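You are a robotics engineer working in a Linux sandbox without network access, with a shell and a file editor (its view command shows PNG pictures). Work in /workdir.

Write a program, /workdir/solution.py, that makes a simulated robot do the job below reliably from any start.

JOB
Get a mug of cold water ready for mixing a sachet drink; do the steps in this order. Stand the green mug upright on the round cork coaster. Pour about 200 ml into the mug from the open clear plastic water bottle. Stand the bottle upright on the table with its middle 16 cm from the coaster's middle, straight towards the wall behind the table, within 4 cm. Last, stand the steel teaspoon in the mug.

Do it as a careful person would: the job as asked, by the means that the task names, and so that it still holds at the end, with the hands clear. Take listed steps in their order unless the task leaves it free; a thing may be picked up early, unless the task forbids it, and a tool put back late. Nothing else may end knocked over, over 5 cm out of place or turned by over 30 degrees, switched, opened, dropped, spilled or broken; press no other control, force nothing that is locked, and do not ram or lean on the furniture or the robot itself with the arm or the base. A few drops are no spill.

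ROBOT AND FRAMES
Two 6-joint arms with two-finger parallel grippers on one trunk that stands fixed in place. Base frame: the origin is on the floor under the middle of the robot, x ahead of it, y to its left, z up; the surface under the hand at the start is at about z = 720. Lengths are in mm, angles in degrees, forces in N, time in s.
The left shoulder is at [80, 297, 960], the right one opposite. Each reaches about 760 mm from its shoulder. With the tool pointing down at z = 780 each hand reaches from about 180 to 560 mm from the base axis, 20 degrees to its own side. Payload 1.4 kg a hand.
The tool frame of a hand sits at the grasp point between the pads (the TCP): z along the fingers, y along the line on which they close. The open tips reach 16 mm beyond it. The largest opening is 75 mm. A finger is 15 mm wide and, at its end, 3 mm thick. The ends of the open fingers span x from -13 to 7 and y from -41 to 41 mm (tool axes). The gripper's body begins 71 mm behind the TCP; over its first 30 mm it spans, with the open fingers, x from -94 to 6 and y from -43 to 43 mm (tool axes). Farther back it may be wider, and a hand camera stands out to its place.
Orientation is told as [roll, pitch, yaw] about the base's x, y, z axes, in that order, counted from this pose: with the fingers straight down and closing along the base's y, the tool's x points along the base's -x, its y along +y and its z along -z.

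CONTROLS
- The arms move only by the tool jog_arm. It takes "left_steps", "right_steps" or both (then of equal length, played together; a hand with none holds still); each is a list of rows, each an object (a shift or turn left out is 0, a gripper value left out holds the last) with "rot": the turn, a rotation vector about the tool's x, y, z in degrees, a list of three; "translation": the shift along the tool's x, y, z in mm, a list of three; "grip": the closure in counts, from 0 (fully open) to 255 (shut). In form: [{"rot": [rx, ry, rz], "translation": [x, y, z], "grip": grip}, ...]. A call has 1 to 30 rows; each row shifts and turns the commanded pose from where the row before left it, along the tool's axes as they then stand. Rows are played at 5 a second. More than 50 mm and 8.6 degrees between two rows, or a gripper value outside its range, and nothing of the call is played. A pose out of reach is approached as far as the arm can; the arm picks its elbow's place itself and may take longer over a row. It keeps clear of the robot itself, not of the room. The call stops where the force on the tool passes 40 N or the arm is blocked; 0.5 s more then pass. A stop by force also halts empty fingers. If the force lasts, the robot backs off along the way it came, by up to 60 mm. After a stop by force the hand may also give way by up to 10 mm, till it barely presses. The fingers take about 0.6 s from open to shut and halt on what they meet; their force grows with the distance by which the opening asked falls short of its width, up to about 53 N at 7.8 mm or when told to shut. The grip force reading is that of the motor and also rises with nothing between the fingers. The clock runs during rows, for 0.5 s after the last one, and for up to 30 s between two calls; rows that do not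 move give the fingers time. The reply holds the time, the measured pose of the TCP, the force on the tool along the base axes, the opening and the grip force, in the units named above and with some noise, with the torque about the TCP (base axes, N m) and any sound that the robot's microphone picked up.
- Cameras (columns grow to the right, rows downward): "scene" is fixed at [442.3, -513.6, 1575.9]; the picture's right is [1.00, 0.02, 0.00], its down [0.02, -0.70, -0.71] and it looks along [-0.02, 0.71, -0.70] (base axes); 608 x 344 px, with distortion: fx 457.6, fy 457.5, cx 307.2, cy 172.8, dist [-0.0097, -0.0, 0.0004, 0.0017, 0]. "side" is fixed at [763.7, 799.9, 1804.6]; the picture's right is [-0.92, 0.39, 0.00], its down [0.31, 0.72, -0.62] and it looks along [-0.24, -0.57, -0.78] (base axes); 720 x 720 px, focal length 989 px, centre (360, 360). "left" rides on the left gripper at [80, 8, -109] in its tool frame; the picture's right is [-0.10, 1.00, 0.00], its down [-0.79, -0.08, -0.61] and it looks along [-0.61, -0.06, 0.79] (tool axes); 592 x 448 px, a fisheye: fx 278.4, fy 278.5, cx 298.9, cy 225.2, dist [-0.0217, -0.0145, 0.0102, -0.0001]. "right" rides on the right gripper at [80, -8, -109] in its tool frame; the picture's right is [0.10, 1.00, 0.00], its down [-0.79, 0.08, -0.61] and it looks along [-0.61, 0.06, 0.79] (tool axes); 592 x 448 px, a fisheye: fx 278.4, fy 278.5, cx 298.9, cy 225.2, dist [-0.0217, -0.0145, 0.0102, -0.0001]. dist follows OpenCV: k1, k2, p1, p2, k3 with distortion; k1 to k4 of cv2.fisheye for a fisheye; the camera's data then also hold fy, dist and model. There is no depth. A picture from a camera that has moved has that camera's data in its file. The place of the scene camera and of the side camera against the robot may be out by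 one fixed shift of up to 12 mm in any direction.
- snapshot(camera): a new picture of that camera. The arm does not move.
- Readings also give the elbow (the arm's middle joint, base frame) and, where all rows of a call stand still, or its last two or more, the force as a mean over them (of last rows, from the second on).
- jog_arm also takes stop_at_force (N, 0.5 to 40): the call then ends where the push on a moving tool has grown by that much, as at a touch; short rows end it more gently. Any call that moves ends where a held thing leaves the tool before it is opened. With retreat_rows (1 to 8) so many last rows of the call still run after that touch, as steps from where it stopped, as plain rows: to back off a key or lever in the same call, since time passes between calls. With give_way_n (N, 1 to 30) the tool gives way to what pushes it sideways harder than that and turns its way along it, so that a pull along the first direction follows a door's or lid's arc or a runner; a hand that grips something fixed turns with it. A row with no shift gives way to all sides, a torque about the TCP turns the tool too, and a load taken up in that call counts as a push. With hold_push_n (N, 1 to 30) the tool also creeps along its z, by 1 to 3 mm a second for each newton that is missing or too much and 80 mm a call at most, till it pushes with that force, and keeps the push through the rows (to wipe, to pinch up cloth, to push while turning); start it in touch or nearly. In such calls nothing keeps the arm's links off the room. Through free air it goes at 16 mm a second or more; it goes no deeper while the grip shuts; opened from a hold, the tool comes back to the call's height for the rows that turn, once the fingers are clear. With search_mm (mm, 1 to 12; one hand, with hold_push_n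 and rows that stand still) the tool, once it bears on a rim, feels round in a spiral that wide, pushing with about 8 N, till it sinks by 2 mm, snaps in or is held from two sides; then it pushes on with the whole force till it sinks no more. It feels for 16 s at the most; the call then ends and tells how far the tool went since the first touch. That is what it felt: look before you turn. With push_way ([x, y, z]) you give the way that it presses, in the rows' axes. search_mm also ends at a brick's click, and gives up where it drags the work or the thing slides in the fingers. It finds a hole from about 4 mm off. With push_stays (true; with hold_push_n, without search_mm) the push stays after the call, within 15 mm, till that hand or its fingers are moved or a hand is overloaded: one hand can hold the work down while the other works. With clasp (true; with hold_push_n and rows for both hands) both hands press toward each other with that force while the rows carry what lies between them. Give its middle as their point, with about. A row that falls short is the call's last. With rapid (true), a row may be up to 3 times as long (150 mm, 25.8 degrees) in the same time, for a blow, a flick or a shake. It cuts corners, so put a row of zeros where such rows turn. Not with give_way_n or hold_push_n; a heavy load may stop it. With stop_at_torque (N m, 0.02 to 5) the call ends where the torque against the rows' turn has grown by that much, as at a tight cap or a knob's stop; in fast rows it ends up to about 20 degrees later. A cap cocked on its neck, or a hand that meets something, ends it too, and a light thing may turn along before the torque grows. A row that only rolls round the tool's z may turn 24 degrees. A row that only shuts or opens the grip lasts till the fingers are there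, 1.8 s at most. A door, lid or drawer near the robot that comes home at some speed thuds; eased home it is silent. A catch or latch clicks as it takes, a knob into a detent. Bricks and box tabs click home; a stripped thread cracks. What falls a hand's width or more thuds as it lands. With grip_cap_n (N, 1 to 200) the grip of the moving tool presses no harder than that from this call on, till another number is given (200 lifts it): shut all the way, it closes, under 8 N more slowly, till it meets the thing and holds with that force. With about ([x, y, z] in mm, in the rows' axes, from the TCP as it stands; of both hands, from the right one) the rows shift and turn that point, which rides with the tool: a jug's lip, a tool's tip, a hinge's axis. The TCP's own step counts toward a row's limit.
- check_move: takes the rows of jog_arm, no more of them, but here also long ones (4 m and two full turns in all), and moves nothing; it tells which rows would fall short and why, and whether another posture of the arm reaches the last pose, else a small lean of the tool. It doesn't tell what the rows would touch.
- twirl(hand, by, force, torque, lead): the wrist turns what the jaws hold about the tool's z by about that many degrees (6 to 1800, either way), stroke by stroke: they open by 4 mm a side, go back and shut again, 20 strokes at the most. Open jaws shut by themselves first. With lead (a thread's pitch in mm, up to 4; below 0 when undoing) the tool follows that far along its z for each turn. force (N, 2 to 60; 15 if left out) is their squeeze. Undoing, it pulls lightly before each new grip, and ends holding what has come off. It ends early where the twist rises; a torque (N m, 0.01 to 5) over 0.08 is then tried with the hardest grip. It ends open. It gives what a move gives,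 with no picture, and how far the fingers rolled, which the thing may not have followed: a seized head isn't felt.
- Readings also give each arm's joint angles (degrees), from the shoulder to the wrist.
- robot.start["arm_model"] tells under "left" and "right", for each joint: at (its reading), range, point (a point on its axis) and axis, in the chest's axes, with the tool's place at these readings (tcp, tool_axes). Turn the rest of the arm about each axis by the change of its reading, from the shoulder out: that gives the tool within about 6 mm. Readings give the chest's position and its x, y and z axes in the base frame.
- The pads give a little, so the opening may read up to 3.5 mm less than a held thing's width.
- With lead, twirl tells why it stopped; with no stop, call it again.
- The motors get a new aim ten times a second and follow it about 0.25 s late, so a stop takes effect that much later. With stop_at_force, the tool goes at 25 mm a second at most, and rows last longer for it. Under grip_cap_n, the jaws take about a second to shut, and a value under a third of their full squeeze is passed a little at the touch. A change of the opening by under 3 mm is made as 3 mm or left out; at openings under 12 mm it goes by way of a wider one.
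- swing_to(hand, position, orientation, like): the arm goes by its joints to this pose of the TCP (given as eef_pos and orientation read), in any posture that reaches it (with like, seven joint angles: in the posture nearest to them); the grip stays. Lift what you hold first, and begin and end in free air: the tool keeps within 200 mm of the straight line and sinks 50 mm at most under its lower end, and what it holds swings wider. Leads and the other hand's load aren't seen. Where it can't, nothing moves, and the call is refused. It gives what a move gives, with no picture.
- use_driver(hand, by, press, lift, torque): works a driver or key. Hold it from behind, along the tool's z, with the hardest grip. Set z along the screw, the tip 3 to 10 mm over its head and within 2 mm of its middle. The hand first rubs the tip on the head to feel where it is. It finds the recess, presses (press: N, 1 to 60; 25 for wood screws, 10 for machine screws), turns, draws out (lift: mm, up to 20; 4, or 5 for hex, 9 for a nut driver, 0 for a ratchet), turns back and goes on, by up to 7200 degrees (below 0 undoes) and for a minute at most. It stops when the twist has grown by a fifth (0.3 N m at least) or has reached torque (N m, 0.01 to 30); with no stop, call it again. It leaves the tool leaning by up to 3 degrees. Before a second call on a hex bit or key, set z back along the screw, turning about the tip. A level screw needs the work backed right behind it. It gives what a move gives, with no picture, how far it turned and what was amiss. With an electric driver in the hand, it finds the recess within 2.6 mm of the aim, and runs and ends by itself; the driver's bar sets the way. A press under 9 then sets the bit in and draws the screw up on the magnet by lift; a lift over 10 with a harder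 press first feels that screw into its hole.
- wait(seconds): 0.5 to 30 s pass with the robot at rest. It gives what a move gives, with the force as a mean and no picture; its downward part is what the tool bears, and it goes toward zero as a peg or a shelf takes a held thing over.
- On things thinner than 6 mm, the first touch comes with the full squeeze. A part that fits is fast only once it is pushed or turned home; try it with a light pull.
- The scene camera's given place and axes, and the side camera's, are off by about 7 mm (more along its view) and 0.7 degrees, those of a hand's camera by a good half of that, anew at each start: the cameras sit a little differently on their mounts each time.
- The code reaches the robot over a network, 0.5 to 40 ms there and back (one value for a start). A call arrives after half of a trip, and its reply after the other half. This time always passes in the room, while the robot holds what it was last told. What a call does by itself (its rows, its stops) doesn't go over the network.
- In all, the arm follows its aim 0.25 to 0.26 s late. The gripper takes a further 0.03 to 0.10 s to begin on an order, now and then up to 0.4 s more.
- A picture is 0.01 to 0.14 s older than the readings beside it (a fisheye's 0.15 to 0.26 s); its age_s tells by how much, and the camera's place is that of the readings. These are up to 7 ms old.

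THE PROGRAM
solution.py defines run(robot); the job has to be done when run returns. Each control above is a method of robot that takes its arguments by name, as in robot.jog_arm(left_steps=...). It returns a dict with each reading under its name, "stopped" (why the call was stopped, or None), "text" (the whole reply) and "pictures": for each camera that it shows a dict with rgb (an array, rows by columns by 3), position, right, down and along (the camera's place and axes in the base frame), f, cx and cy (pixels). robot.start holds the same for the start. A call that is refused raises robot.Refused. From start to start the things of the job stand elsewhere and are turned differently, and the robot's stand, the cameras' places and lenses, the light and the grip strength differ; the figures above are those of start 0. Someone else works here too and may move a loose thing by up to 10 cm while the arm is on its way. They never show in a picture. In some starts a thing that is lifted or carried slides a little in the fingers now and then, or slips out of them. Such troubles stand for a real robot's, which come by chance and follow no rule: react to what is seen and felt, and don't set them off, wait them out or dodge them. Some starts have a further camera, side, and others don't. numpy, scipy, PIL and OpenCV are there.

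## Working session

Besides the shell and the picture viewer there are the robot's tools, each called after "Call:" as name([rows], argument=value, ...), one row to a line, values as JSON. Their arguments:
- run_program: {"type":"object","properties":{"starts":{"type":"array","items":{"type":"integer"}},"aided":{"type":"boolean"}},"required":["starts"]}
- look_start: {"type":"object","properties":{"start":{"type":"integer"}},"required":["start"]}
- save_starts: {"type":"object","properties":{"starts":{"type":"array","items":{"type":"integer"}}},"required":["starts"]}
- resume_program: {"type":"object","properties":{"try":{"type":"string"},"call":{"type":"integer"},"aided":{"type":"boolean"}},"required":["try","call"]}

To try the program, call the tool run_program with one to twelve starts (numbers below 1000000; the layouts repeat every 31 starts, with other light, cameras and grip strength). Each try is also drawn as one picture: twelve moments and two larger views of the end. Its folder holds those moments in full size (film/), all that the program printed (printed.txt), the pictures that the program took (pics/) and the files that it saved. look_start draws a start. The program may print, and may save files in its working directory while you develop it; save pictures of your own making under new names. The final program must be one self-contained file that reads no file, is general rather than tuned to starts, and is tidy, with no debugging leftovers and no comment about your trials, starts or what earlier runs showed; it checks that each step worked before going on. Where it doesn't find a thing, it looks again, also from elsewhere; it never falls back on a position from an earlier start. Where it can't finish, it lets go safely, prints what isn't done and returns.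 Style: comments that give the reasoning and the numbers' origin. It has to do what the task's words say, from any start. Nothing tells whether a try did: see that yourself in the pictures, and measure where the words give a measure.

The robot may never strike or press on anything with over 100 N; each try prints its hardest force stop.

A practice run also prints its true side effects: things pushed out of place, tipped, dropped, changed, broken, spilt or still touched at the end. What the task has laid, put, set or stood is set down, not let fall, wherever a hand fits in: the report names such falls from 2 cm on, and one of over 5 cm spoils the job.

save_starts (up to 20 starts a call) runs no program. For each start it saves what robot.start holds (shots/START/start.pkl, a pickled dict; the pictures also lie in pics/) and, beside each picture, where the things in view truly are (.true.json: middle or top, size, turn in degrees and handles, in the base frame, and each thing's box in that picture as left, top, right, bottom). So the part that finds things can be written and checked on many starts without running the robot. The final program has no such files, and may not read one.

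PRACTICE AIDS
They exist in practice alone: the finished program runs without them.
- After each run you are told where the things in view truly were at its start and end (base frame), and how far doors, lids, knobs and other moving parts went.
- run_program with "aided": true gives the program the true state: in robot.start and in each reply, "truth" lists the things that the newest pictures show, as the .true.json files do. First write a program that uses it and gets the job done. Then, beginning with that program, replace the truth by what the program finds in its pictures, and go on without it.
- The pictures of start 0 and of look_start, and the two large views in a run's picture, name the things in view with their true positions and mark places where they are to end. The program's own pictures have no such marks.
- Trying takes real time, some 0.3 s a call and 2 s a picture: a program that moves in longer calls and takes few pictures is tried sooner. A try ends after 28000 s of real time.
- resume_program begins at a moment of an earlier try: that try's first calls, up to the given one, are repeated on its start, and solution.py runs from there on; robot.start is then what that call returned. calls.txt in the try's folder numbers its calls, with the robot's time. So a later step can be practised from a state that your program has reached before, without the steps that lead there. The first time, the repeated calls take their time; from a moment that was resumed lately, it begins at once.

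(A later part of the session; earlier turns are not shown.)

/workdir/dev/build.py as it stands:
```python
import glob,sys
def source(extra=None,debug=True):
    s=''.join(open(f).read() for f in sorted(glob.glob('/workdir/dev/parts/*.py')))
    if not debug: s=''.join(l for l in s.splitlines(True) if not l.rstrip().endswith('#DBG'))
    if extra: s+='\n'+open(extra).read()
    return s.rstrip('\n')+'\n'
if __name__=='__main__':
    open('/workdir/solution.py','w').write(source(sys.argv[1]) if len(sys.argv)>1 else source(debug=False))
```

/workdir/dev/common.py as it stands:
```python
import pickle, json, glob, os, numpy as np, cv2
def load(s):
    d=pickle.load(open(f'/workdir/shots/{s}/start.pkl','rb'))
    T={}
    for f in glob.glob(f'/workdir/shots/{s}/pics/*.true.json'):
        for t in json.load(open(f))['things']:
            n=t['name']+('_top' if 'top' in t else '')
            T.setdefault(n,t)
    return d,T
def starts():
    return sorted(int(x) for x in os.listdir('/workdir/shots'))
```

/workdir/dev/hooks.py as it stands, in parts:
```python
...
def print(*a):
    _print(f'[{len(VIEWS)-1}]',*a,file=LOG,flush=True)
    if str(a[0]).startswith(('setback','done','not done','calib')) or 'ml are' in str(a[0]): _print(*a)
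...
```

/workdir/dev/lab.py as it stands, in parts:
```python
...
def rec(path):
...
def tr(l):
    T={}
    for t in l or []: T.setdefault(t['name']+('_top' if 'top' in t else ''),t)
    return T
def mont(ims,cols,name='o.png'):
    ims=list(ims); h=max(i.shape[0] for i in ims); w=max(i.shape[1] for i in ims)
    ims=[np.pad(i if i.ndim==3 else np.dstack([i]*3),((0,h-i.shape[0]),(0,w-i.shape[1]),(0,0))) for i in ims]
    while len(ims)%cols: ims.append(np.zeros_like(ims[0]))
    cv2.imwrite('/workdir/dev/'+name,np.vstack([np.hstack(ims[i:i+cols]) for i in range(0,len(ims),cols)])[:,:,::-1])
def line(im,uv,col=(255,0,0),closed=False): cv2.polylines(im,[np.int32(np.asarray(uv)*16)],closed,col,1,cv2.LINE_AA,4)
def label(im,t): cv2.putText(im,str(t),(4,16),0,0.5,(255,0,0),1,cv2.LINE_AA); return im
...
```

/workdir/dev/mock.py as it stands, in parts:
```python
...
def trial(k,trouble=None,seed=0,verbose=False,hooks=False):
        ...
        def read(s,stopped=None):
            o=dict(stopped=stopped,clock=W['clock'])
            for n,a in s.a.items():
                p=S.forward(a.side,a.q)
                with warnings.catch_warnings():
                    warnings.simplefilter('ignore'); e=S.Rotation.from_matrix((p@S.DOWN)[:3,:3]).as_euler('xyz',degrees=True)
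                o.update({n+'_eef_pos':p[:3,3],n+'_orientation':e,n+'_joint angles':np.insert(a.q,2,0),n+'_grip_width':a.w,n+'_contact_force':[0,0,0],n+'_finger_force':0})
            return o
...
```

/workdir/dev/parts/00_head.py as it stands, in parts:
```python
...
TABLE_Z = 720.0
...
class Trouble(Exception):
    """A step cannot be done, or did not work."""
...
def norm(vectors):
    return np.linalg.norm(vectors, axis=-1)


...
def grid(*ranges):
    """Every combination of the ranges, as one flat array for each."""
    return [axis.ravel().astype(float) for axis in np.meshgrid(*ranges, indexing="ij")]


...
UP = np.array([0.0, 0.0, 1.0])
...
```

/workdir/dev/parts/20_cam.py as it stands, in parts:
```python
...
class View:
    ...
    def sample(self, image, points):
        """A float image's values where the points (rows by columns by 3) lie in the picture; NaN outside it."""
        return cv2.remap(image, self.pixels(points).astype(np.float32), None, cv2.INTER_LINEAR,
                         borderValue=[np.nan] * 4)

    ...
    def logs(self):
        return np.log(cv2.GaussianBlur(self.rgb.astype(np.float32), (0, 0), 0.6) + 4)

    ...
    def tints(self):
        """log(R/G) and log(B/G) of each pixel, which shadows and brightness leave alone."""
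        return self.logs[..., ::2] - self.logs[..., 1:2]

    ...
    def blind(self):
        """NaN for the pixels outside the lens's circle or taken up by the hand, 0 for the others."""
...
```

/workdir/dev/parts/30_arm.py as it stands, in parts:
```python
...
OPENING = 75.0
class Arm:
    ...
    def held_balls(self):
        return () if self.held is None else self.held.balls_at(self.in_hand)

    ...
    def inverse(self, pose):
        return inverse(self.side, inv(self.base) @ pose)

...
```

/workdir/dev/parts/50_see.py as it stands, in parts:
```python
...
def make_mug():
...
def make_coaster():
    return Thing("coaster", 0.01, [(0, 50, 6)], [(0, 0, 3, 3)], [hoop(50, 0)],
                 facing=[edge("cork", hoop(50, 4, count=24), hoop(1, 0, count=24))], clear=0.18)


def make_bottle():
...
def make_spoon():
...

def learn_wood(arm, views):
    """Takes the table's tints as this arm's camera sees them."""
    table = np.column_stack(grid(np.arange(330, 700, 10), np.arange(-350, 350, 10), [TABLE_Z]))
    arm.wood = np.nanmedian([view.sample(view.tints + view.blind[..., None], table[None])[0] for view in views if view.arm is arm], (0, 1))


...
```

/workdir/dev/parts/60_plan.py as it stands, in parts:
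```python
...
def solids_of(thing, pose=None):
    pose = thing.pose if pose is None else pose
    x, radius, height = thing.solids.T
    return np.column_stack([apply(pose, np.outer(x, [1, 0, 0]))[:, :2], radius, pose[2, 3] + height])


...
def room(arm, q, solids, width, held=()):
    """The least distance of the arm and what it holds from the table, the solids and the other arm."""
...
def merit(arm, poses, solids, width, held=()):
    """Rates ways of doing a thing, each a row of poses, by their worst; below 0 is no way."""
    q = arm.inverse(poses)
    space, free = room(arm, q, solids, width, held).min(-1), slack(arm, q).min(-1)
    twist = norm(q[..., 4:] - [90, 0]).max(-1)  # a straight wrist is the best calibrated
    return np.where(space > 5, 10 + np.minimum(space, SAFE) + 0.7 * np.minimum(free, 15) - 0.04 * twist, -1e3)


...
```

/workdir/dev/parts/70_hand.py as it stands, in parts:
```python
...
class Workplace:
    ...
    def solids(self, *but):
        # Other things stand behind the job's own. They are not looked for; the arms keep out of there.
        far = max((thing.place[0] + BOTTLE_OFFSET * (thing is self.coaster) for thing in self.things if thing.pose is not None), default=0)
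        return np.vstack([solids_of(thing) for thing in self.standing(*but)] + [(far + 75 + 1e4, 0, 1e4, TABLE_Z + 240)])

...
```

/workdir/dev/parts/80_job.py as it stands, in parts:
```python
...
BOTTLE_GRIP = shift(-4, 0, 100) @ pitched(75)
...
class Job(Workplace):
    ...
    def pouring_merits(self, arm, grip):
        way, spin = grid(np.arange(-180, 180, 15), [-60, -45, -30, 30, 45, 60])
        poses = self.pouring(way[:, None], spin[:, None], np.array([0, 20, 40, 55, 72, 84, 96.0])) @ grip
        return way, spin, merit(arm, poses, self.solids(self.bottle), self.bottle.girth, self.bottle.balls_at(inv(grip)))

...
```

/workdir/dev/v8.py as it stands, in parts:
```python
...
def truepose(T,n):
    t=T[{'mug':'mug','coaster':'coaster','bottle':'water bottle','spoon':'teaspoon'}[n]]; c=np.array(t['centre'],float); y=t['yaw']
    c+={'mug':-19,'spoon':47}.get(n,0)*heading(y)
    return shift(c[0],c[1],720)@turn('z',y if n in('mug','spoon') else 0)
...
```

```bash
cd /workdir/dev && cat > dbg7.py <<'E'
import mock,sys,numpy as np,build,types
src=build.source()
old=build.source
def new(extra=None,debug=True):
    s=old(extra,debug)
    return s.replace('''        raise Trouble(f"no clear way for the {arm.name} hand")''','''        import sys; print("NOWAY",len(goals),sys._getframe(1).f_code.co_name,arm.joints,[ (arm.inverse(g),room(arm,arm.inverse(g)[None],self.solids(),arm.width,arm.held_balls())) for g in goals[:3]]); raise SystemExit''')
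build.source=new
mock.trial(int(sys.argv[1]),None,verbose=True)
E
python dbg7.py 7 | tail -3;  python dbg7.py 28 | tail -3
```

```text
  spot bottle r 6 [0. 0. 0.] 0 0.7
  spot spoon r 6 [0. 0. 0.] 53 0.7
NOWAY 1 pick [-30. -20. 100.  70.  90.  -0.] [(array([ 59.4,  48.7,  94.7,  60.5, 163.5, 114.9]), array([13.7]))]
  closed 6.0 0.0
  in grip [-2.  -1.6 -3. ]
NOWAY 0 shift_spoon [-2.1 51.  94.3 -5.  99.6 49.9] []
```

```bash
cd /workdir/dev && cat > dbg8.py <<'E'
import mock,sys,numpy as np,build,types
old=build.source
def new(extra=None,debug=True):
    s=old(extra,debug)
    s=s.replace('''            for count in (3, 4, 5):
                scores = merit(arm, picks[:, :count], others, OPENING)
''','''            print("LATER",arm.name,merit(arm, puts[:, :3], others, OPENING).max().round(),self.pouring_merits(arm, BOTTLE_GRIP)[2].max().round(),"picks",[(int((m>0).sum()),int(m.max())) for m in (merit(arm, picks[:, :c], others, OPENING) for c in (1,2,3,4,5))])
            if arm.side<0: raise SystemExit
            for count in (3, 4, 5):
                scores = merit(arm, picks[:, :count], others, OPENING)
''')
    return s
build.source=new
import io,contextlib
for k in range(31):
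    f=io.StringIO()
    with contextlib.redirect_stdout(f):
        try: mock.trial(k,None,verbose=True)
        except SystemExit: pass
    print(k,*[l[6:] for l in f.getvalue().splitlines() if 'LATER' in l],sep=' | ')
E
python dbg8.py
```

```text
0 | left 40.0 35.0 picks [(14, 42), (12, 40), (3, 30), (2, 25), (2, 25)] | right 42.0 35.0 picks [(20, 40), (15, 40), (8, 40), (6, 39), (5, 39)]
1 | left 41.0 35.0 picks [(1, 24), (0, -1000), (0, -1000), (0, -1000), (0, -1000)] | right 41.0 35.0 picks [(8, 40), (5, 39), (4, 37), (3, 37), (1, 34)]
2 | left 40.0 34.0 picks [(13, 42), (11, 42), (11, 42), (9, 42), (7, 42)] | right 41.0 35.0 picks [(21, 42), (20, 40), (16, 40), (12, 40), (10, 40)]
3 | left 41.0 35.0 picks [(13, 42), (11, 42), (11, 41), (6, 33), (5, 33)] | right 41.0 35.0 picks [(21, 41), (19, 40), (13, 40), (10, 40), (6, 39)]
4 | left 36.0 35.0 picks [(9, 42), (8, 42), (7, 42), (7, 42), (7, 42)] | right 41.0 36.0 picks [(20, 40), (16, 40), (12, 40), (10, 39), (8, 38)]
5 | left 40.0 36.0 picks [(6, 40), (6, 33), (3, 32), (3, 28), (2, 26)] | right 40.0 34.0 picks [(18, 40), (16, 40), (9, 40), (8, 40), (7, 38)]
6 | left 42.0 35.0 picks [(5, 42), (4, 42), (4, 41), (3, 39), (3, 39)] | right 41.0 27.0 picks [(15, 40), (11, 40), (8, 39), (7, 37), (4, 34)]
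7 | left 32.0 34.0 picks [(14, 40), (6, 35), (1, 18), (0, -1000), (0, -1000)] | right -1000.0 34.0 picks [(20, 42), (14, 42), (9, 41), (9, 41), (8, 40)]
8 | left 41.0 36.0 picks [(4, 37), (0, -1000), (0, -1000), (0, -1000), (0, -1000)] | right 39.0 35.0 picks [(8, 39), (4, 36), (2, 34), (0, -1000), (0, -1000)]
9 | left 35.0 34.0 picks [(10, 41), (7, 40), (3, 26), (2, 26), (2, 25)] | right 42.0 35.0 picks [(8, 40), (6, 40), (5, 39), (4, 39), (3, 36)]
10 | left 41.0 35.0 picks [(4, 25), (0, -1000), (0, -1000), (0, -1000), (0, -1000)] | right 41.0 35.0 picks [(9, 40), (5, 39), (4, 39), (3, 36), (2, 34)]
11 | left 40.0 32.0 picks [(13, 42), (4, 29), (0, -1000), (0, -1000), (0, -1000)] | right 39.0 35.0 picks [(13, 40), (7, 40), (4, 39), (3, 37), (2, 35)]
12 | left 29.0 36.0 picks [(0, -1000), (0, -1000), (0, -1000), (0, -1000), (0, -1000)] | right 40.0 35.0 picks [(16, 40), (12, 39), (9, 39), (7, 38), (4, 34)]
13 | left 41.0 35.0 picks [(9, 42), (9, 41), (7, 41), (7, 41), (7, 41)] | right 36.0 35.0 picks [(19, 42), (19, 42), (17, 41), (16, 41), (16, 41)]
14 | left 41.0 34.0 picks [(9, 42), (3, 38), (2, 25), (1, 22), (1, 20)] | right 42.0 35.0 picks [(10, 39), (5, 39), (4, 38), (3, 34), (1, 28)]
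15 | left 39.0 34.0 picks [(14, 41), (8, 39), (1, 28), (0, -1000), (0, -1000)] | right 37.0 35.0 picks [(20, 42), (19, 42), (9, 41), (9, 40), (8, 40)]
16 | left 41.0 36.0 picks [(11, 41), (10, 41), (10, 38), (3, 23), (2, 23)] | right 41.0 35.0 picks [(20, 42), (20, 41), (16, 40), (10, 40), (9, 39)]
17 | left 41.0 36.0 picks [(6, 42), (6, 42), (6, 42), (5, 42), (5, 42)] | right 40.0 34.0 picks [(13, 40), (10, 39), (7, 39), (4, 34), (1, 26)]
18 | left 29.0 35.0 picks [(12, 37), (9, 36), (1, 19), (0, -1000), (0, -1000)] | right 41.0 36.0 picks [(21, 41), (15, 40), (10, 40), (7, 40), (5, 39)]
19 | left 40.0 35.0 picks [(9, 42), (3, 41), (1, 22), (1, 21), (1, 20)] | right 40.0 35.0 picks [(12, 40), (6, 39), (5, 39), (4, 36), (2, 34)]
20 | left 40.0 29.0 picks [(5, 39), (1, 25), (0, -1000), (0, -1000), (0, -1000)] | right 41.0 35.0 picks [(9, 39), (5, 39), (4, 37), (3, 34), (1, 25)]
21 | left 41.0 35.0 picks [(2, 26), (0, -1000), (0, -1000), (0, -1000), (0, -1000)] | right 40.0 35.0 picks [(14, 33), (7, 31), (5, 29), (4, 29), (3, 25)]
22 | left 34.0 31.0 picks [(10, 42), (4, 38), (2, 36), (1, 33), (1, 30)] | right 41.0 35.0 picks [(4, 36), (2, 35), (1, 23), (0, -1000), (0, -1000)]
23 | left 41.0 35.0 picks [(9, 41), (5, 30), (0, -1000), (0, -1000), (0, -1000)] | right 41.0 35.0 picks [(12, 40), (8, 39), (5, 39), (3, 35), (2, 34)]
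24 | left 41.0 35.0 picks [(17, 42), (7, 42), (4, 42), (4, 42), (4, 42)] | right 39.0 35.0 picks [(12, 40), (8, 39), (5, 39), (3, 35), (2, 30)]
25 | left 36.0 34.0 picks [(17, 40), (10, 40), (2, 35), (2, 35), (2, 33)] | right -1000.0 23.0 picks [(20, 42), (17, 41), (9, 40), (8, 40), (7, 40)]
26 | left 39.0 34.0 picks [(19, 42), (14, 42), (7, 40), (4, 37), (3, 37)] | right 42.0 35.0 picks [(21, 41), (19, 40), (10, 40), (8, 40), (6, 39)]
27 | left 39.0 28.0 picks [(5, 39), (3, 36), (2, 27), (1, 25), (1, 24)] | right 42.0 35.0 picks [(6, 39), (5, 39), (4, 37), (2, 34), (1, 16)]
28 | left 39.0 32.0 picks [(16, 42), (5, 38), (0, -1000), (0, -1000), (0, -1000)] | right 42.0 35.0 picks [(18, 40), (9, 40), (6, 40), (5, 39), (4, 39)]
29 | left 39.0 36.0 picks [(8, 39), (5, 39), (5, 36), (0, -1000), (0, -1000)] | right 41.0 36.0 picks [(18, 41), (15, 40), (9, 40), (7, 40), (5, 39)]
30 | left 34.0 35.0 picks [(14, 41), (4, 34), (2, 24), (2, 24), (2, 23)] | right 42.0 32.0 picks [(19, 41), (10, 40), (7, 40), (6, 40), (5, 39)]
```

```bash
cd /workdir/dev && cat lab.py; ls ../runs | tail -30; ls ../runs/015_start2; python - <<'E'
from PIL import Image
ims=[Image.open(f'/workdir/shots/{k}/pics/000_scene.png') for k in (2,4,7,28)]
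W=Image.new('RGB',(608*2,344*2))
for i,m in enumerate(ims): W.paste(m,((i%2)*608,(i//2)*344))
W.save('o.png')
E
```

```text
import pickle,glob,json,numpy as np,cv2,types,sys
import build
S=types.ModuleType('S'); exec(compile(build.source(),'solution_src','exec'),S.__dict__)
globals().update({k:v for k,v in S.__dict__.items() if not k.startswith('__')})
np.set_printoptions(precision=2,suppress=True,linewidth=200)
class FA: pass
def rec(path):
    D=pickle.load(open(f'/workdir/runs/{path}/rec.pkl','rb')); arms={}
    for n,a in D['arms'].items():
        o=S.Arm.__new__(S.Arm); o.base=np.eye(4); o.held=None; o.__dict__.update(a); o.name=n; o.side=1 if n=='left' else -1; arms[n]=o
    V=[]
    for v in D['views']:
        a=arms[v['name']]; a.bent_joints=lambda v=v:v['joints']; a.reply={a.name+'_grip_width':v['width']}; w=S.View(a,v['pic']); w.tag=v['tag']; w.truth=tr(v['truth']); w.clock=v['clock']; w.extra=v; V.append(w)
    for a in arms.values(): S.learn_wood(a,[v for v in V if v.tag=='survey'])
    return D,arms,V
def tr(l):
    T={}
    for t in l or []: T.setdefault(t['name']+('_top' if 'top' in t else ''),t)
    return T
def mont(ims,cols,name='o.png'):
    ims=list(ims); h=max(i.shape[0] for i in ims); w=max(i.shape[1] for i in ims)
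    ims=[np.pad(i if i.ndim==3 else np.dstack([i]*3),((0,h-i.shape[0]),(0,w-i.shape[1]),(0,0))) for i in ims]
    while len(ims)%cols: ims.append(np.zeros_like(ims[0]))
    cv2.imwrite('/workdir/dev/'+name,np.vstack([np.hstack(ims[i:i+cols]) for i in range(0,len(ims),cols)])[:,:,::-1])
def line(im,uv,col=(255,0,0),closed=False): cv2.polylines(im,[np.int32(np.asarray(uv)*16)],closed,col,1,cv2.LINE_AA,4)
def label(im,t): cv2.putText(im,str(t),(4,16),0,0.5,(255,0,0),1,cv2.LINE_AA); return im
def circ(c,r,n=48): return np.asarray(c,float)+r*heading(np.linspace(0,360,n))
003_start0
004_start1
004_start10
004_start3
005_start1
005_start10
005_start3
005_start4
006_start1
007_start3
008_start1
008_start10
008_start17
008_start4
009_start1
010_start1
011_start3
012_start3
013_start0
013_start3
014_start0
014_start3
015_start0
015_start1
015_start2
015_start5
calls.txt
film
film.png
log.txt
pics
printed.txt
rec.pkl
solution.py
```

View /workdir/dev/o.png

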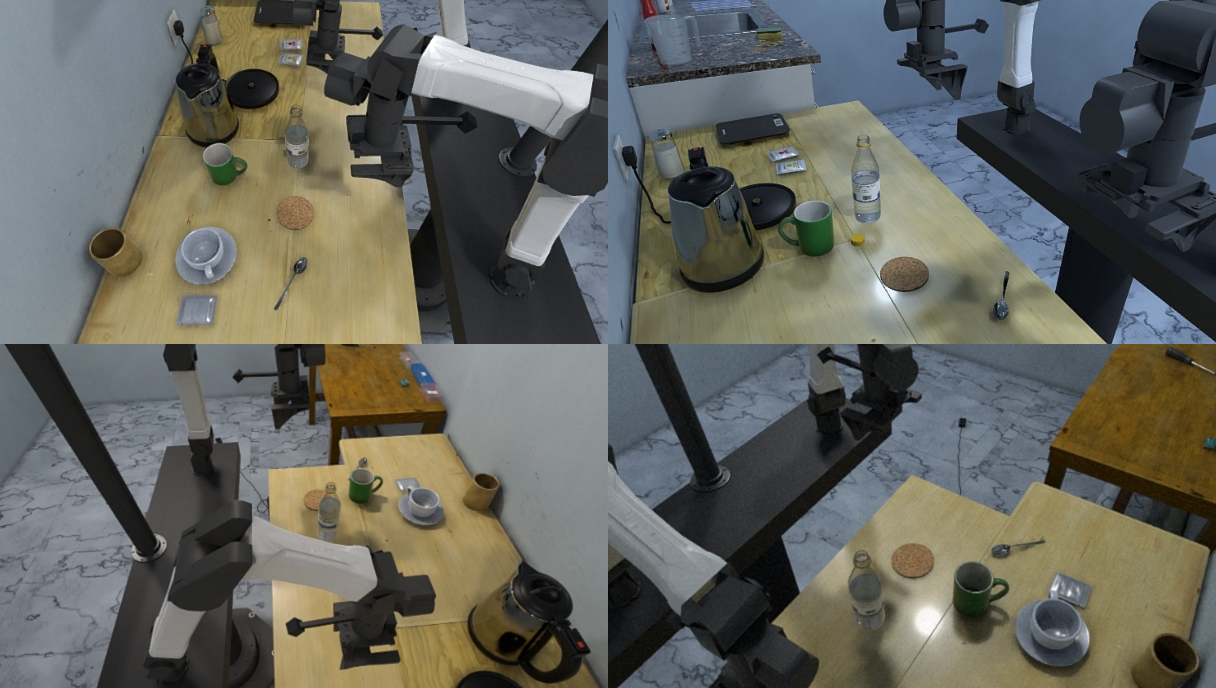

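```bash
cd /workdir/dev && cat common.py; cat > top1.py <<'E'
import sys,numpy as np,cv2
from common import load
from lab import mont,label
ims=[]
for k in eval(sys.argv[1]):
    d,T=load(k); p=d['pictures']['scene']
    X,Y=np.meshgrid(np.arange(1000,150,-2.5),np.arange(600,-600,-2.5),indexing='ij')
    P=np.stack([X,Y,0*X+722],-1)-p['position']; R=np.column_stack([p['right'],p['down'],p['along']]); L=P@R
    uv=L[...,:2]/L[...,2:]*p['f']+[p['cx'],p['cy']]
    im=cv2.remap(p['rgb'],uv.astype(np.float32),None,cv2.INTER_LINEAR)
    for x in range(300,1000,100): cv2.line(im,(0,int((1000-x)/2.5)),(480,int((1000-x)/2.5)),(255,0,0) if x==700 else (0,0,255),1)
    ims.append(label(im,k))
mont(ims,3)
E
python top1.py "[2,28,7,0,8,21]"
```

```text
import pickle, json, glob, os, numpy as np, cv2
def load(s):
    d=pickle.load(open(f'/workdir/shots/{s}/start.pkl','rb'))
    T={}
    for f in glob.glob(f'/workdir/shots/{s}/pics/*.true.json'):
        for t in json.load(open(f))['things']:
            n=t['name']+('_top' if 'top' in t else '')
            T.setdefault(n,t)
    return d,T
def starts():
    return sorted(int(x) for x in os.listdir('/workdir/shots'))
```

View /workdir/dev/o.png

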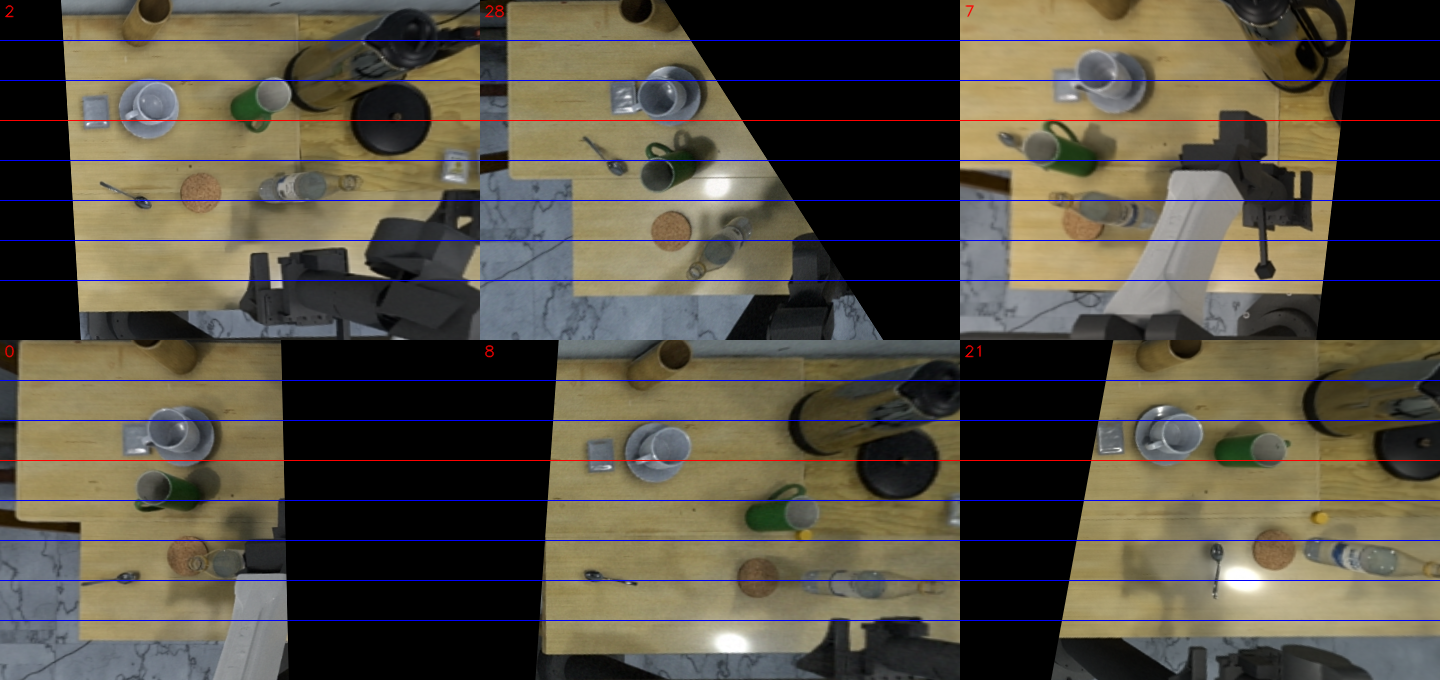

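```bash
cd /workdir/dev && cat > top2.py <<'E'
import sys
from lab import *
ims=[]
for run in sys.argv[1:]:
    D,arms,V=rec(run); V=[v for v in V if v.tag=='survey']
    X,Y=np.meshgrid(np.arange(1000,150,-5.),np.arange(600,-600,-5.),indexing='ij'); P=np.stack([X,Y,0*X+720],-1)
    C=np.array([v.sample(v.rgb.astype(np.float32)+v.blind[...,None],P) for v in V])
    with np.errstate(all='ignore'):
        import warnings; warnings.simplefilter('ignore')
        med=np.nan_to_num(np.nanmedian(C,0))
        st=np.array([norm(v.sample(v.tints+v.blind[...,None],P)-v.arm.wood) for v in V])
        L=np.array([v.sample(v.logs[...,1]+v.blind,P) for v in V]); L-=np.nanmedian(L[:,60:130,50:190],axis=(1,2))[:,None,None]
        n=np.isfinite(st).sum(0)
        share=(st<0.15).sum(0)/n.clip(1); share2=((st<0.2)&(L>-0.6)).sum(0)/n.clip(1)
    for im in (med,share*255,share2*255,n*11):
        ims.append(cv2.resize(im.clip(0,255).astype(np.uint8),None,fx=1.6,fy=1.6))
mont(ims,4)
E
python top2.py 015_start2 015_start5 015_start0 015_start1
```

```text
(no output)
```

View /workdir/dev/o.png

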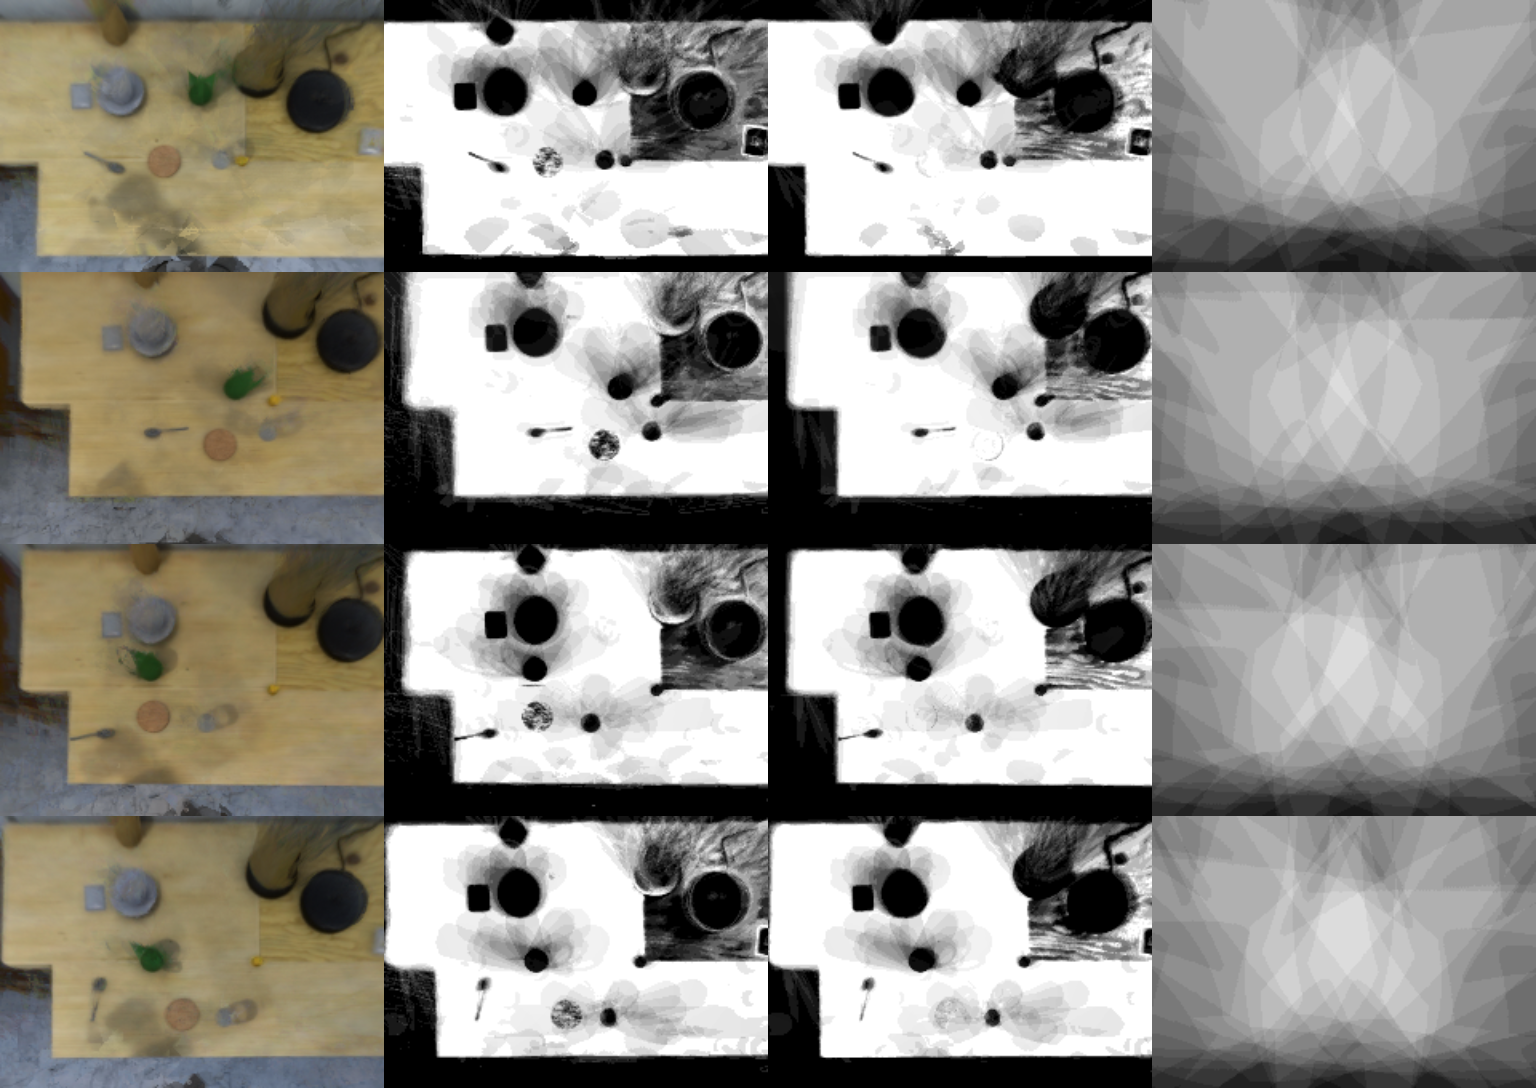

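```bash
cd /workdir/dev && for r in ../runs/*/rec.pkl; do echo -n "$(basename $(dirname $r)) "; done; echo; cat > top3.py <<'E'
import sys,warnings
from lab import *
warnings.simplefilter('ignore')
for run in sys.argv[1:]:
    D,arms,V=rec(run); V=[v for v in V if v.tag=='survey'][:22]
    T=tr(D['start'].get('truth'))
    for v in V: T.update(v.truth)
    lid=np.array(T['lid']['centre'][:2]); base=lid+[180,-230]
    spots=dict(wood=(400,100),board=base+[-115,0],board2=base+[-60,130],lid=lid,base=base,kettle=base+[100,182],kfront=base+[40,182],saucer=base+[38,607])
    print(run)
    for n,p in spots.items():
        r=8 if n=='lid' else 20
        P=np.stack(np.meshgrid(p[0]+np.linspace(-r,r,7),p[1]+np.linspace(-r,r,7),[720.]),-1)[:,:,0]
        tab=np.column_stack(grid(np.arange(330, 700, 10), np.arange(-350, 350, 10), [720.]))[None]
        t=np.array([np.dstack([v.sample(v.tints+v.blind[...,None],P)-v.arm.wood,v.sample(v.logs[...,1]+v.blind,P)-np.nanmedian(v.sample(v.logs[...,1]+v.blind,tab))]) for v in V]).reshape(-1,3)
        print('   ',n.ljust(7),*[np.nanpercentile(t[:,i],[15,50,85]) for i in range(3)])
E
python top3.py 015_start2 015_start5 015_start0 014_start3
```

```text
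006_start1 007_start3 008_start1 008_start10 008_start17 008_start4 009_start1 010_start1 011_start3 012_start3 013_start0 013_start3 014_start0 014_start3 015_start0 015_start1 015_start2 015_start5 
015_start2
    wood    [-0.02 -0.01  0.  ] [-0.01  0.03  0.07] [-0.23 -0.01  0.07]
    board   [0.   0.03 0.05] [-0.25 -0.19 -0.01] [-0.28 -0.07  0.03]
    board2  [0.01 0.03 0.06] [-0.26 -0.21 -0.05] [-0.15 -0.06  0.02]
    lid     [-0.06  0.12  0.13] [-0.93 -0.76  0.24] [-0.33 -0.14  0.02]
    base    [-0.16 -0.13 -0.07] [0.28 0.42 0.46] [-1.92 -1.72 -0.81]
    kettle  [-0.09  0.03  0.07] [-0.4  -0.16  0.12] [-0.8  -0.64 -0.51]
    kfront  [-0.04  0.02  0.08] [-0.37 -0.09  0.08] [-1.89 -1.13 -0.71]
    saucer  [-0.14 -0.12 -0.1 ] [0.34 0.38 0.41] [-0.51 -0.23 -0.04]
015_start5
    wood    [-0.01 -0.    0.01] [-0.02 -0.    0.02] [-0.09  0.02  0.11]
    board   [0.02 0.03 0.05] [-0.25 -0.17 -0.08] [-0.37 -0.16 -0.06]
    board2  [-0.01  0.04  0.06] [-0.27 -0.2   0.  ] [-0.29 -0.13 -0.05]
    lid     [0.11 0.12 0.14] [-1.06 -0.85 -0.57] [-0.28 -0.07  0.03]
    base    [-0.15 -0.12 -0.08] [0.36 0.41 0.44] [-2.   -1.72 -1.48]
    kettle  [0.03 0.05 0.08] [-0.43 -0.18 -0.09] [-0.79 -0.71 -0.64]
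    kfront  [-0.02  0.03  0.08] [-0.34 -0.08  0.05] [-2.07 -1.29 -0.77]
    saucer  [-0.14 -0.12 -0.1 ] [0.35 0.39 0.42] [-0.5  -0.31 -0.11]
015_start0
    wood    [-0.02 -0.    0.02] [-0.03  0.03  0.07] [-0.26  0.03  0.14]
    board   [0.02 0.03 0.06] [-0.27 -0.18 -0.09] [-0.55 -0.16 -0.03]
    board2  [0.03 0.04 0.06] [-0.25 -0.21 -0.15] [-0.18 -0.09 -0.02]
    lid     [0.09 0.11 0.14] [-1.06 -0.86 -0.29] [-0.27 -0.05  0.08]
    base    [-0.17 -0.13 -0.07] [0.36 0.42 0.45] [-1.95 -1.76 -1.47]
    kettle  [0.03 0.05 0.08] [-0.42 -0.19 -0.14] [-0.71 -0.66 -0.61]
    kfront  [-0.03  0.03  0.09] [-0.38 -0.07  0.07] [-2.05 -1.54 -0.77]
    saucer  [-0.14 -0.13 -0.11] [0.34 0.39 0.43] [-0.48 -0.26 -0.07]
014_start3
    wood    [-0.01  0.    0.02] [-0.03  0.01  0.04] [-0.2   0.01  0.1 ]
    board   [0.   0.02 0.04] [-0.24 -0.17 -0.06] [-0.26 -0.12 -0.04]
    board2  [0.03 0.04 0.05] [-0.28 -0.21 -0.16] [-0.2  -0.11 -0.04]
    lid     [-0.08  0.12  0.15] [-1.03 -0.76  0.27] [-0.69 -0.3  -0.11]
    base    [-0.18 -0.16 -0.13] [0.41 0.45 0.48] [-2.04 -1.91 -1.66]
    kettle  [0.02 0.04 0.08] [-0.44 -0.2  -0.1 ] [-0.77 -0.7  -0.62]
    kfront  [-0.04  0.02  0.08] [-0.37 -0.08  0.11] [-2.06 -1.18 -0.65]
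    saucer  [-0.15 -0.12 -0.1 ] [0.29 0.38 0.43] [-0.43 -0.27 -0.04]
```

```bash
cd /workdir/dev && python - <<'E'
s=open('parts/50_see.py').read()
i=s.index('def learn_wood')
s=s[:i]+'''# ----------------------------------------------------------------------- the table

WORK_AREA = np.column_stack(grid(np.arange(330, 700, 10), np.arange(-350, 350, 10), [TABLE_Z]))[None]


def learn_wood(arm, views):
    """Takes the table's tints as this arm's camera sees them."""
    arm.wood = np.nanmedian([view.sample(view.tints + view.blind[..., None], WORK_AREA)
                             for view in views if view.arm is arm], (0, 1, 2))


def wood_share(views, points):
    """The share of the views that show wood at each of the points (rows by columns by 3).

    In log(B/G), grey things are 0.4 over the wood and a yellow cap 0.8 under it. Steel
    mirrors the wood's tints, but is darker than the arms' shadows are.
    """
    votes = []
    for view in views:
        light, blueness = view.logs[..., 1] + view.blind, view.tints[..., 1] - view.arm.wood[1]
        wood = (light > np.nanmedian(view.sample(light, WORK_AREA)) - 0.5) & (blueness > -0.4) & (blueness < 0.18)
        votes.append(view.sample(wood + view.blind, points))
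    return np.nansum(votes, 0) / np.isfinite(votes).sum(0).clip(1)


def find_clutter(views, known):
    """Upright cylinders (x, y, radius, top) round all that stands within reach, but for the known ones."""
    step, heights = 5, np.arange(15, 260, 15)
    points = np.stack(np.meshgrid(np.arange(180, 890, step), np.arange(-650, 650, step), [TABLE_Z], indexing="ij"), -1)[:, :, 0]
    patches, _ = ndimage.label(wood_share(views, points) < 0.3)
    depth = step * ndimage.distance_transform_edt((patches > 0) & ~np.isin(patches, patches[0]))  # the first row is floor
    found = []
    while depth.max() > 9:  # the widest circles that fit into the patches
        place, radius = points.reshape(-1, 3)[depth.argmax()], depth.max()
        depth[norm(points - place) < radius + 15] = 0
        if (norm(known[:, :2] - place[:2]) > known[:, 2] + 5).all():
            free = wood_share(views, place + heights[None, :, None] * UP)[0] > 0.6  # wood shows from over its top on
            found.append((*place[:2], radius + 8, TABLE_Z + np.append(heights[free], heights[-1])[0]))
    return np.reshape(found, (-1, 4))

'''
open('parts/50_see.py','w').write(s)
E
cat > top4.py <<'E'
import sys,warnings,time
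from lab import *
from v8 import truepose
ims=[]
for run in sys.argv[1:]:
    D,arms,V=rec(run); V=[v for v in V if v.tag=='survey'][:22]
    T=tr(D['start'].get('truth'))
    for v in V: T.update(v.truth)
    TH=dict(mug=make_mug(),coaster=make_coaster(),bottle=make_bottle(),spoon=make_spoon())
    known=np.vstack([solids_of(t,truepose(T,n)) for n,t in TH.items()])
    t=time.time(); C=find_clutter(V,known); print(run,round(time.time()-t,1),[tuple(int(x) for x in c-[0,0,0,720]) for c in C])
    X,Y=np.meshgrid(np.arange(1000,150,-2.5),np.arange(650,-650,-2.5),indexing='ij'); P=np.stack([X,Y,0*X+720],-1)
    im=np.dstack([(wood_share(V,P)*200+55).astype(np.uint8)]*3)
    for x,y,r,top in C: c=(int((650-y)/2.5),int((1000-x)/2.5)); cv2.circle(im,c,int(r/2.5),(255,0,0),1); cv2.putText(im,str(int(top-720)),(c[0]-10,c[1]+4),0,0.4,(0,200,255),1)
    ims.append(label(im,run))
mont(ims,3)
E
python top4.py 015_start2 015_start5 015_start0 015_start1 014_start3 008_start10 008_start17 008_start4 010_start1
```

```text
015_start2 1.1 [(685, -385, 106, 75), (775, -205, 89, 255), (710, 220, 80, 90), (885, -275, 68, 255), (710, 350, 43, 30), (570, -650, 39, 30), (885, 230, 30, 45), (820, -455, 28, 15), (770, -305, 26, 255), (765, -105, 23, 60), (885, -425, 23, 255), (530, -570, 23, 255), (535, -540, 23, 255), (585, -575, 23, 15), (810, -295, 23, 255), (855, -415, 23, 255), (500, -150, 22, 45), (585, -545, 22, 30), (765, 645, 18, 255), (790, 645, 18, 255), (815, 645, 18, 255), (825, -420, 18, 255), (840, 645, 18, 255), (865, 645, 18, 255)]
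015_start5 0.4 [(785, -480, 106, 75), (885, -305, 98, 255), (810, 130, 79, 90), (795, 250, 41, 30), (680, -640, 26, 30), (640, -635, 23, 255), (600, -255, 22, 30)]
015_start0 0.7 [(735, -485, 108, 60), (850, -325, 98, 255), (760, 125, 82, 90), (740, 250, 43, 45), (620, -650, 33, 30), (865, -555, 28, 15), (545, -250, 23, 30), (580, -650, 23, 255), (755, -280, 22, 255), (770, -255, 22, 255), (795, -235, 19, 255), (875, -520, 19, 255), (885, -425, 19, 255), (845, -525, 18, 30)]
015_start1 0.5 [(735, -430, 108, 75), (850, -270, 99, 255), (760, 180, 79, 90), (740, 305, 43, 45), (865, -495, 28, 15), (630, -590, 23, 30), (585, -590, 23, 60), (545, -200, 22, 30), (635, -625, 22, 30), (760, -210, 19, 255), (785, -185, 19, 255), (885, -460, 19, 255), (580, -620, 18, 60)]
014_start3 0.6 [(745, -435, 108, 75), (880, -275, 103, 255), (760, 175, 80, 90), (750, 305, 43, 30), (790, -210, 36, 255), (885, -495, 33, 15), (770, -255, 33, 255), (555, -205, 23, 30), (590, -620, 23, 15), (595, -590, 23, 90), (645, -630, 22, 30), (645, -595, 22, 30), (830, -175, 19, 255), (770, -295, 18, 255)]
008_start10 0.6 [(740, -425, 106, 75), (835, -250, 95, 255), (755, 185, 78, 90), (740, 310, 43, 45), (635, -585, 26, 30), (870, -490, 26, 15), (585, -610, 23, 255), (590, -580, 23, 75), (635, -620, 23, 30), (885, -340, 23, 255), (550, -195, 22, 30), (805, 255, 18, 45), (885, -460, 18, 15)]
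008_start17 0.6 [(740, -485, 108, 75), (840, -315, 99, 255), (755, 120, 79, 105), (740, 250, 43, 45), (875, -555, 30, 15), (630, -650, 28, 30), (550, -255, 23, 30), (590, -650, 23, 255), (705, -270, 19, 255), (850, -525, 18, 30), (875, -515, 18, 255), (880, -415, 18, 255)]
008_start4 0.7 [(740, -430, 109, 75), (845, -275, 103, 255), (760, 180, 80, 90), (755, 305, 43, 30), (885, -490, 38, 15), (635, -595, 23, 30), (550, -205, 23, 30), (585, -620, 23, 75), (590, -590, 23, 90), (690, -270, 23, 255), (640, -630, 19, 15), (715, -290, 18, 255), (825, 240, 18, 45), (885, -385, 18, 255)]
010_start1 0.7 [(735, -430, 108, 75), (850, -270, 99, 255), (755, 175, 80, 90), (740, 305, 43, 30), (630, -590, 26, 30), (865, -495, 26, 15), (585, -585, 23, 255), (545, -200, 22, 30), (765, -205, 22, 255), (585, -615, 19, 60), (635, -625, 19, 30), (885, -460, 19, 255), (745, -245, 18, 255), (790, -180, 18, 255)]
```

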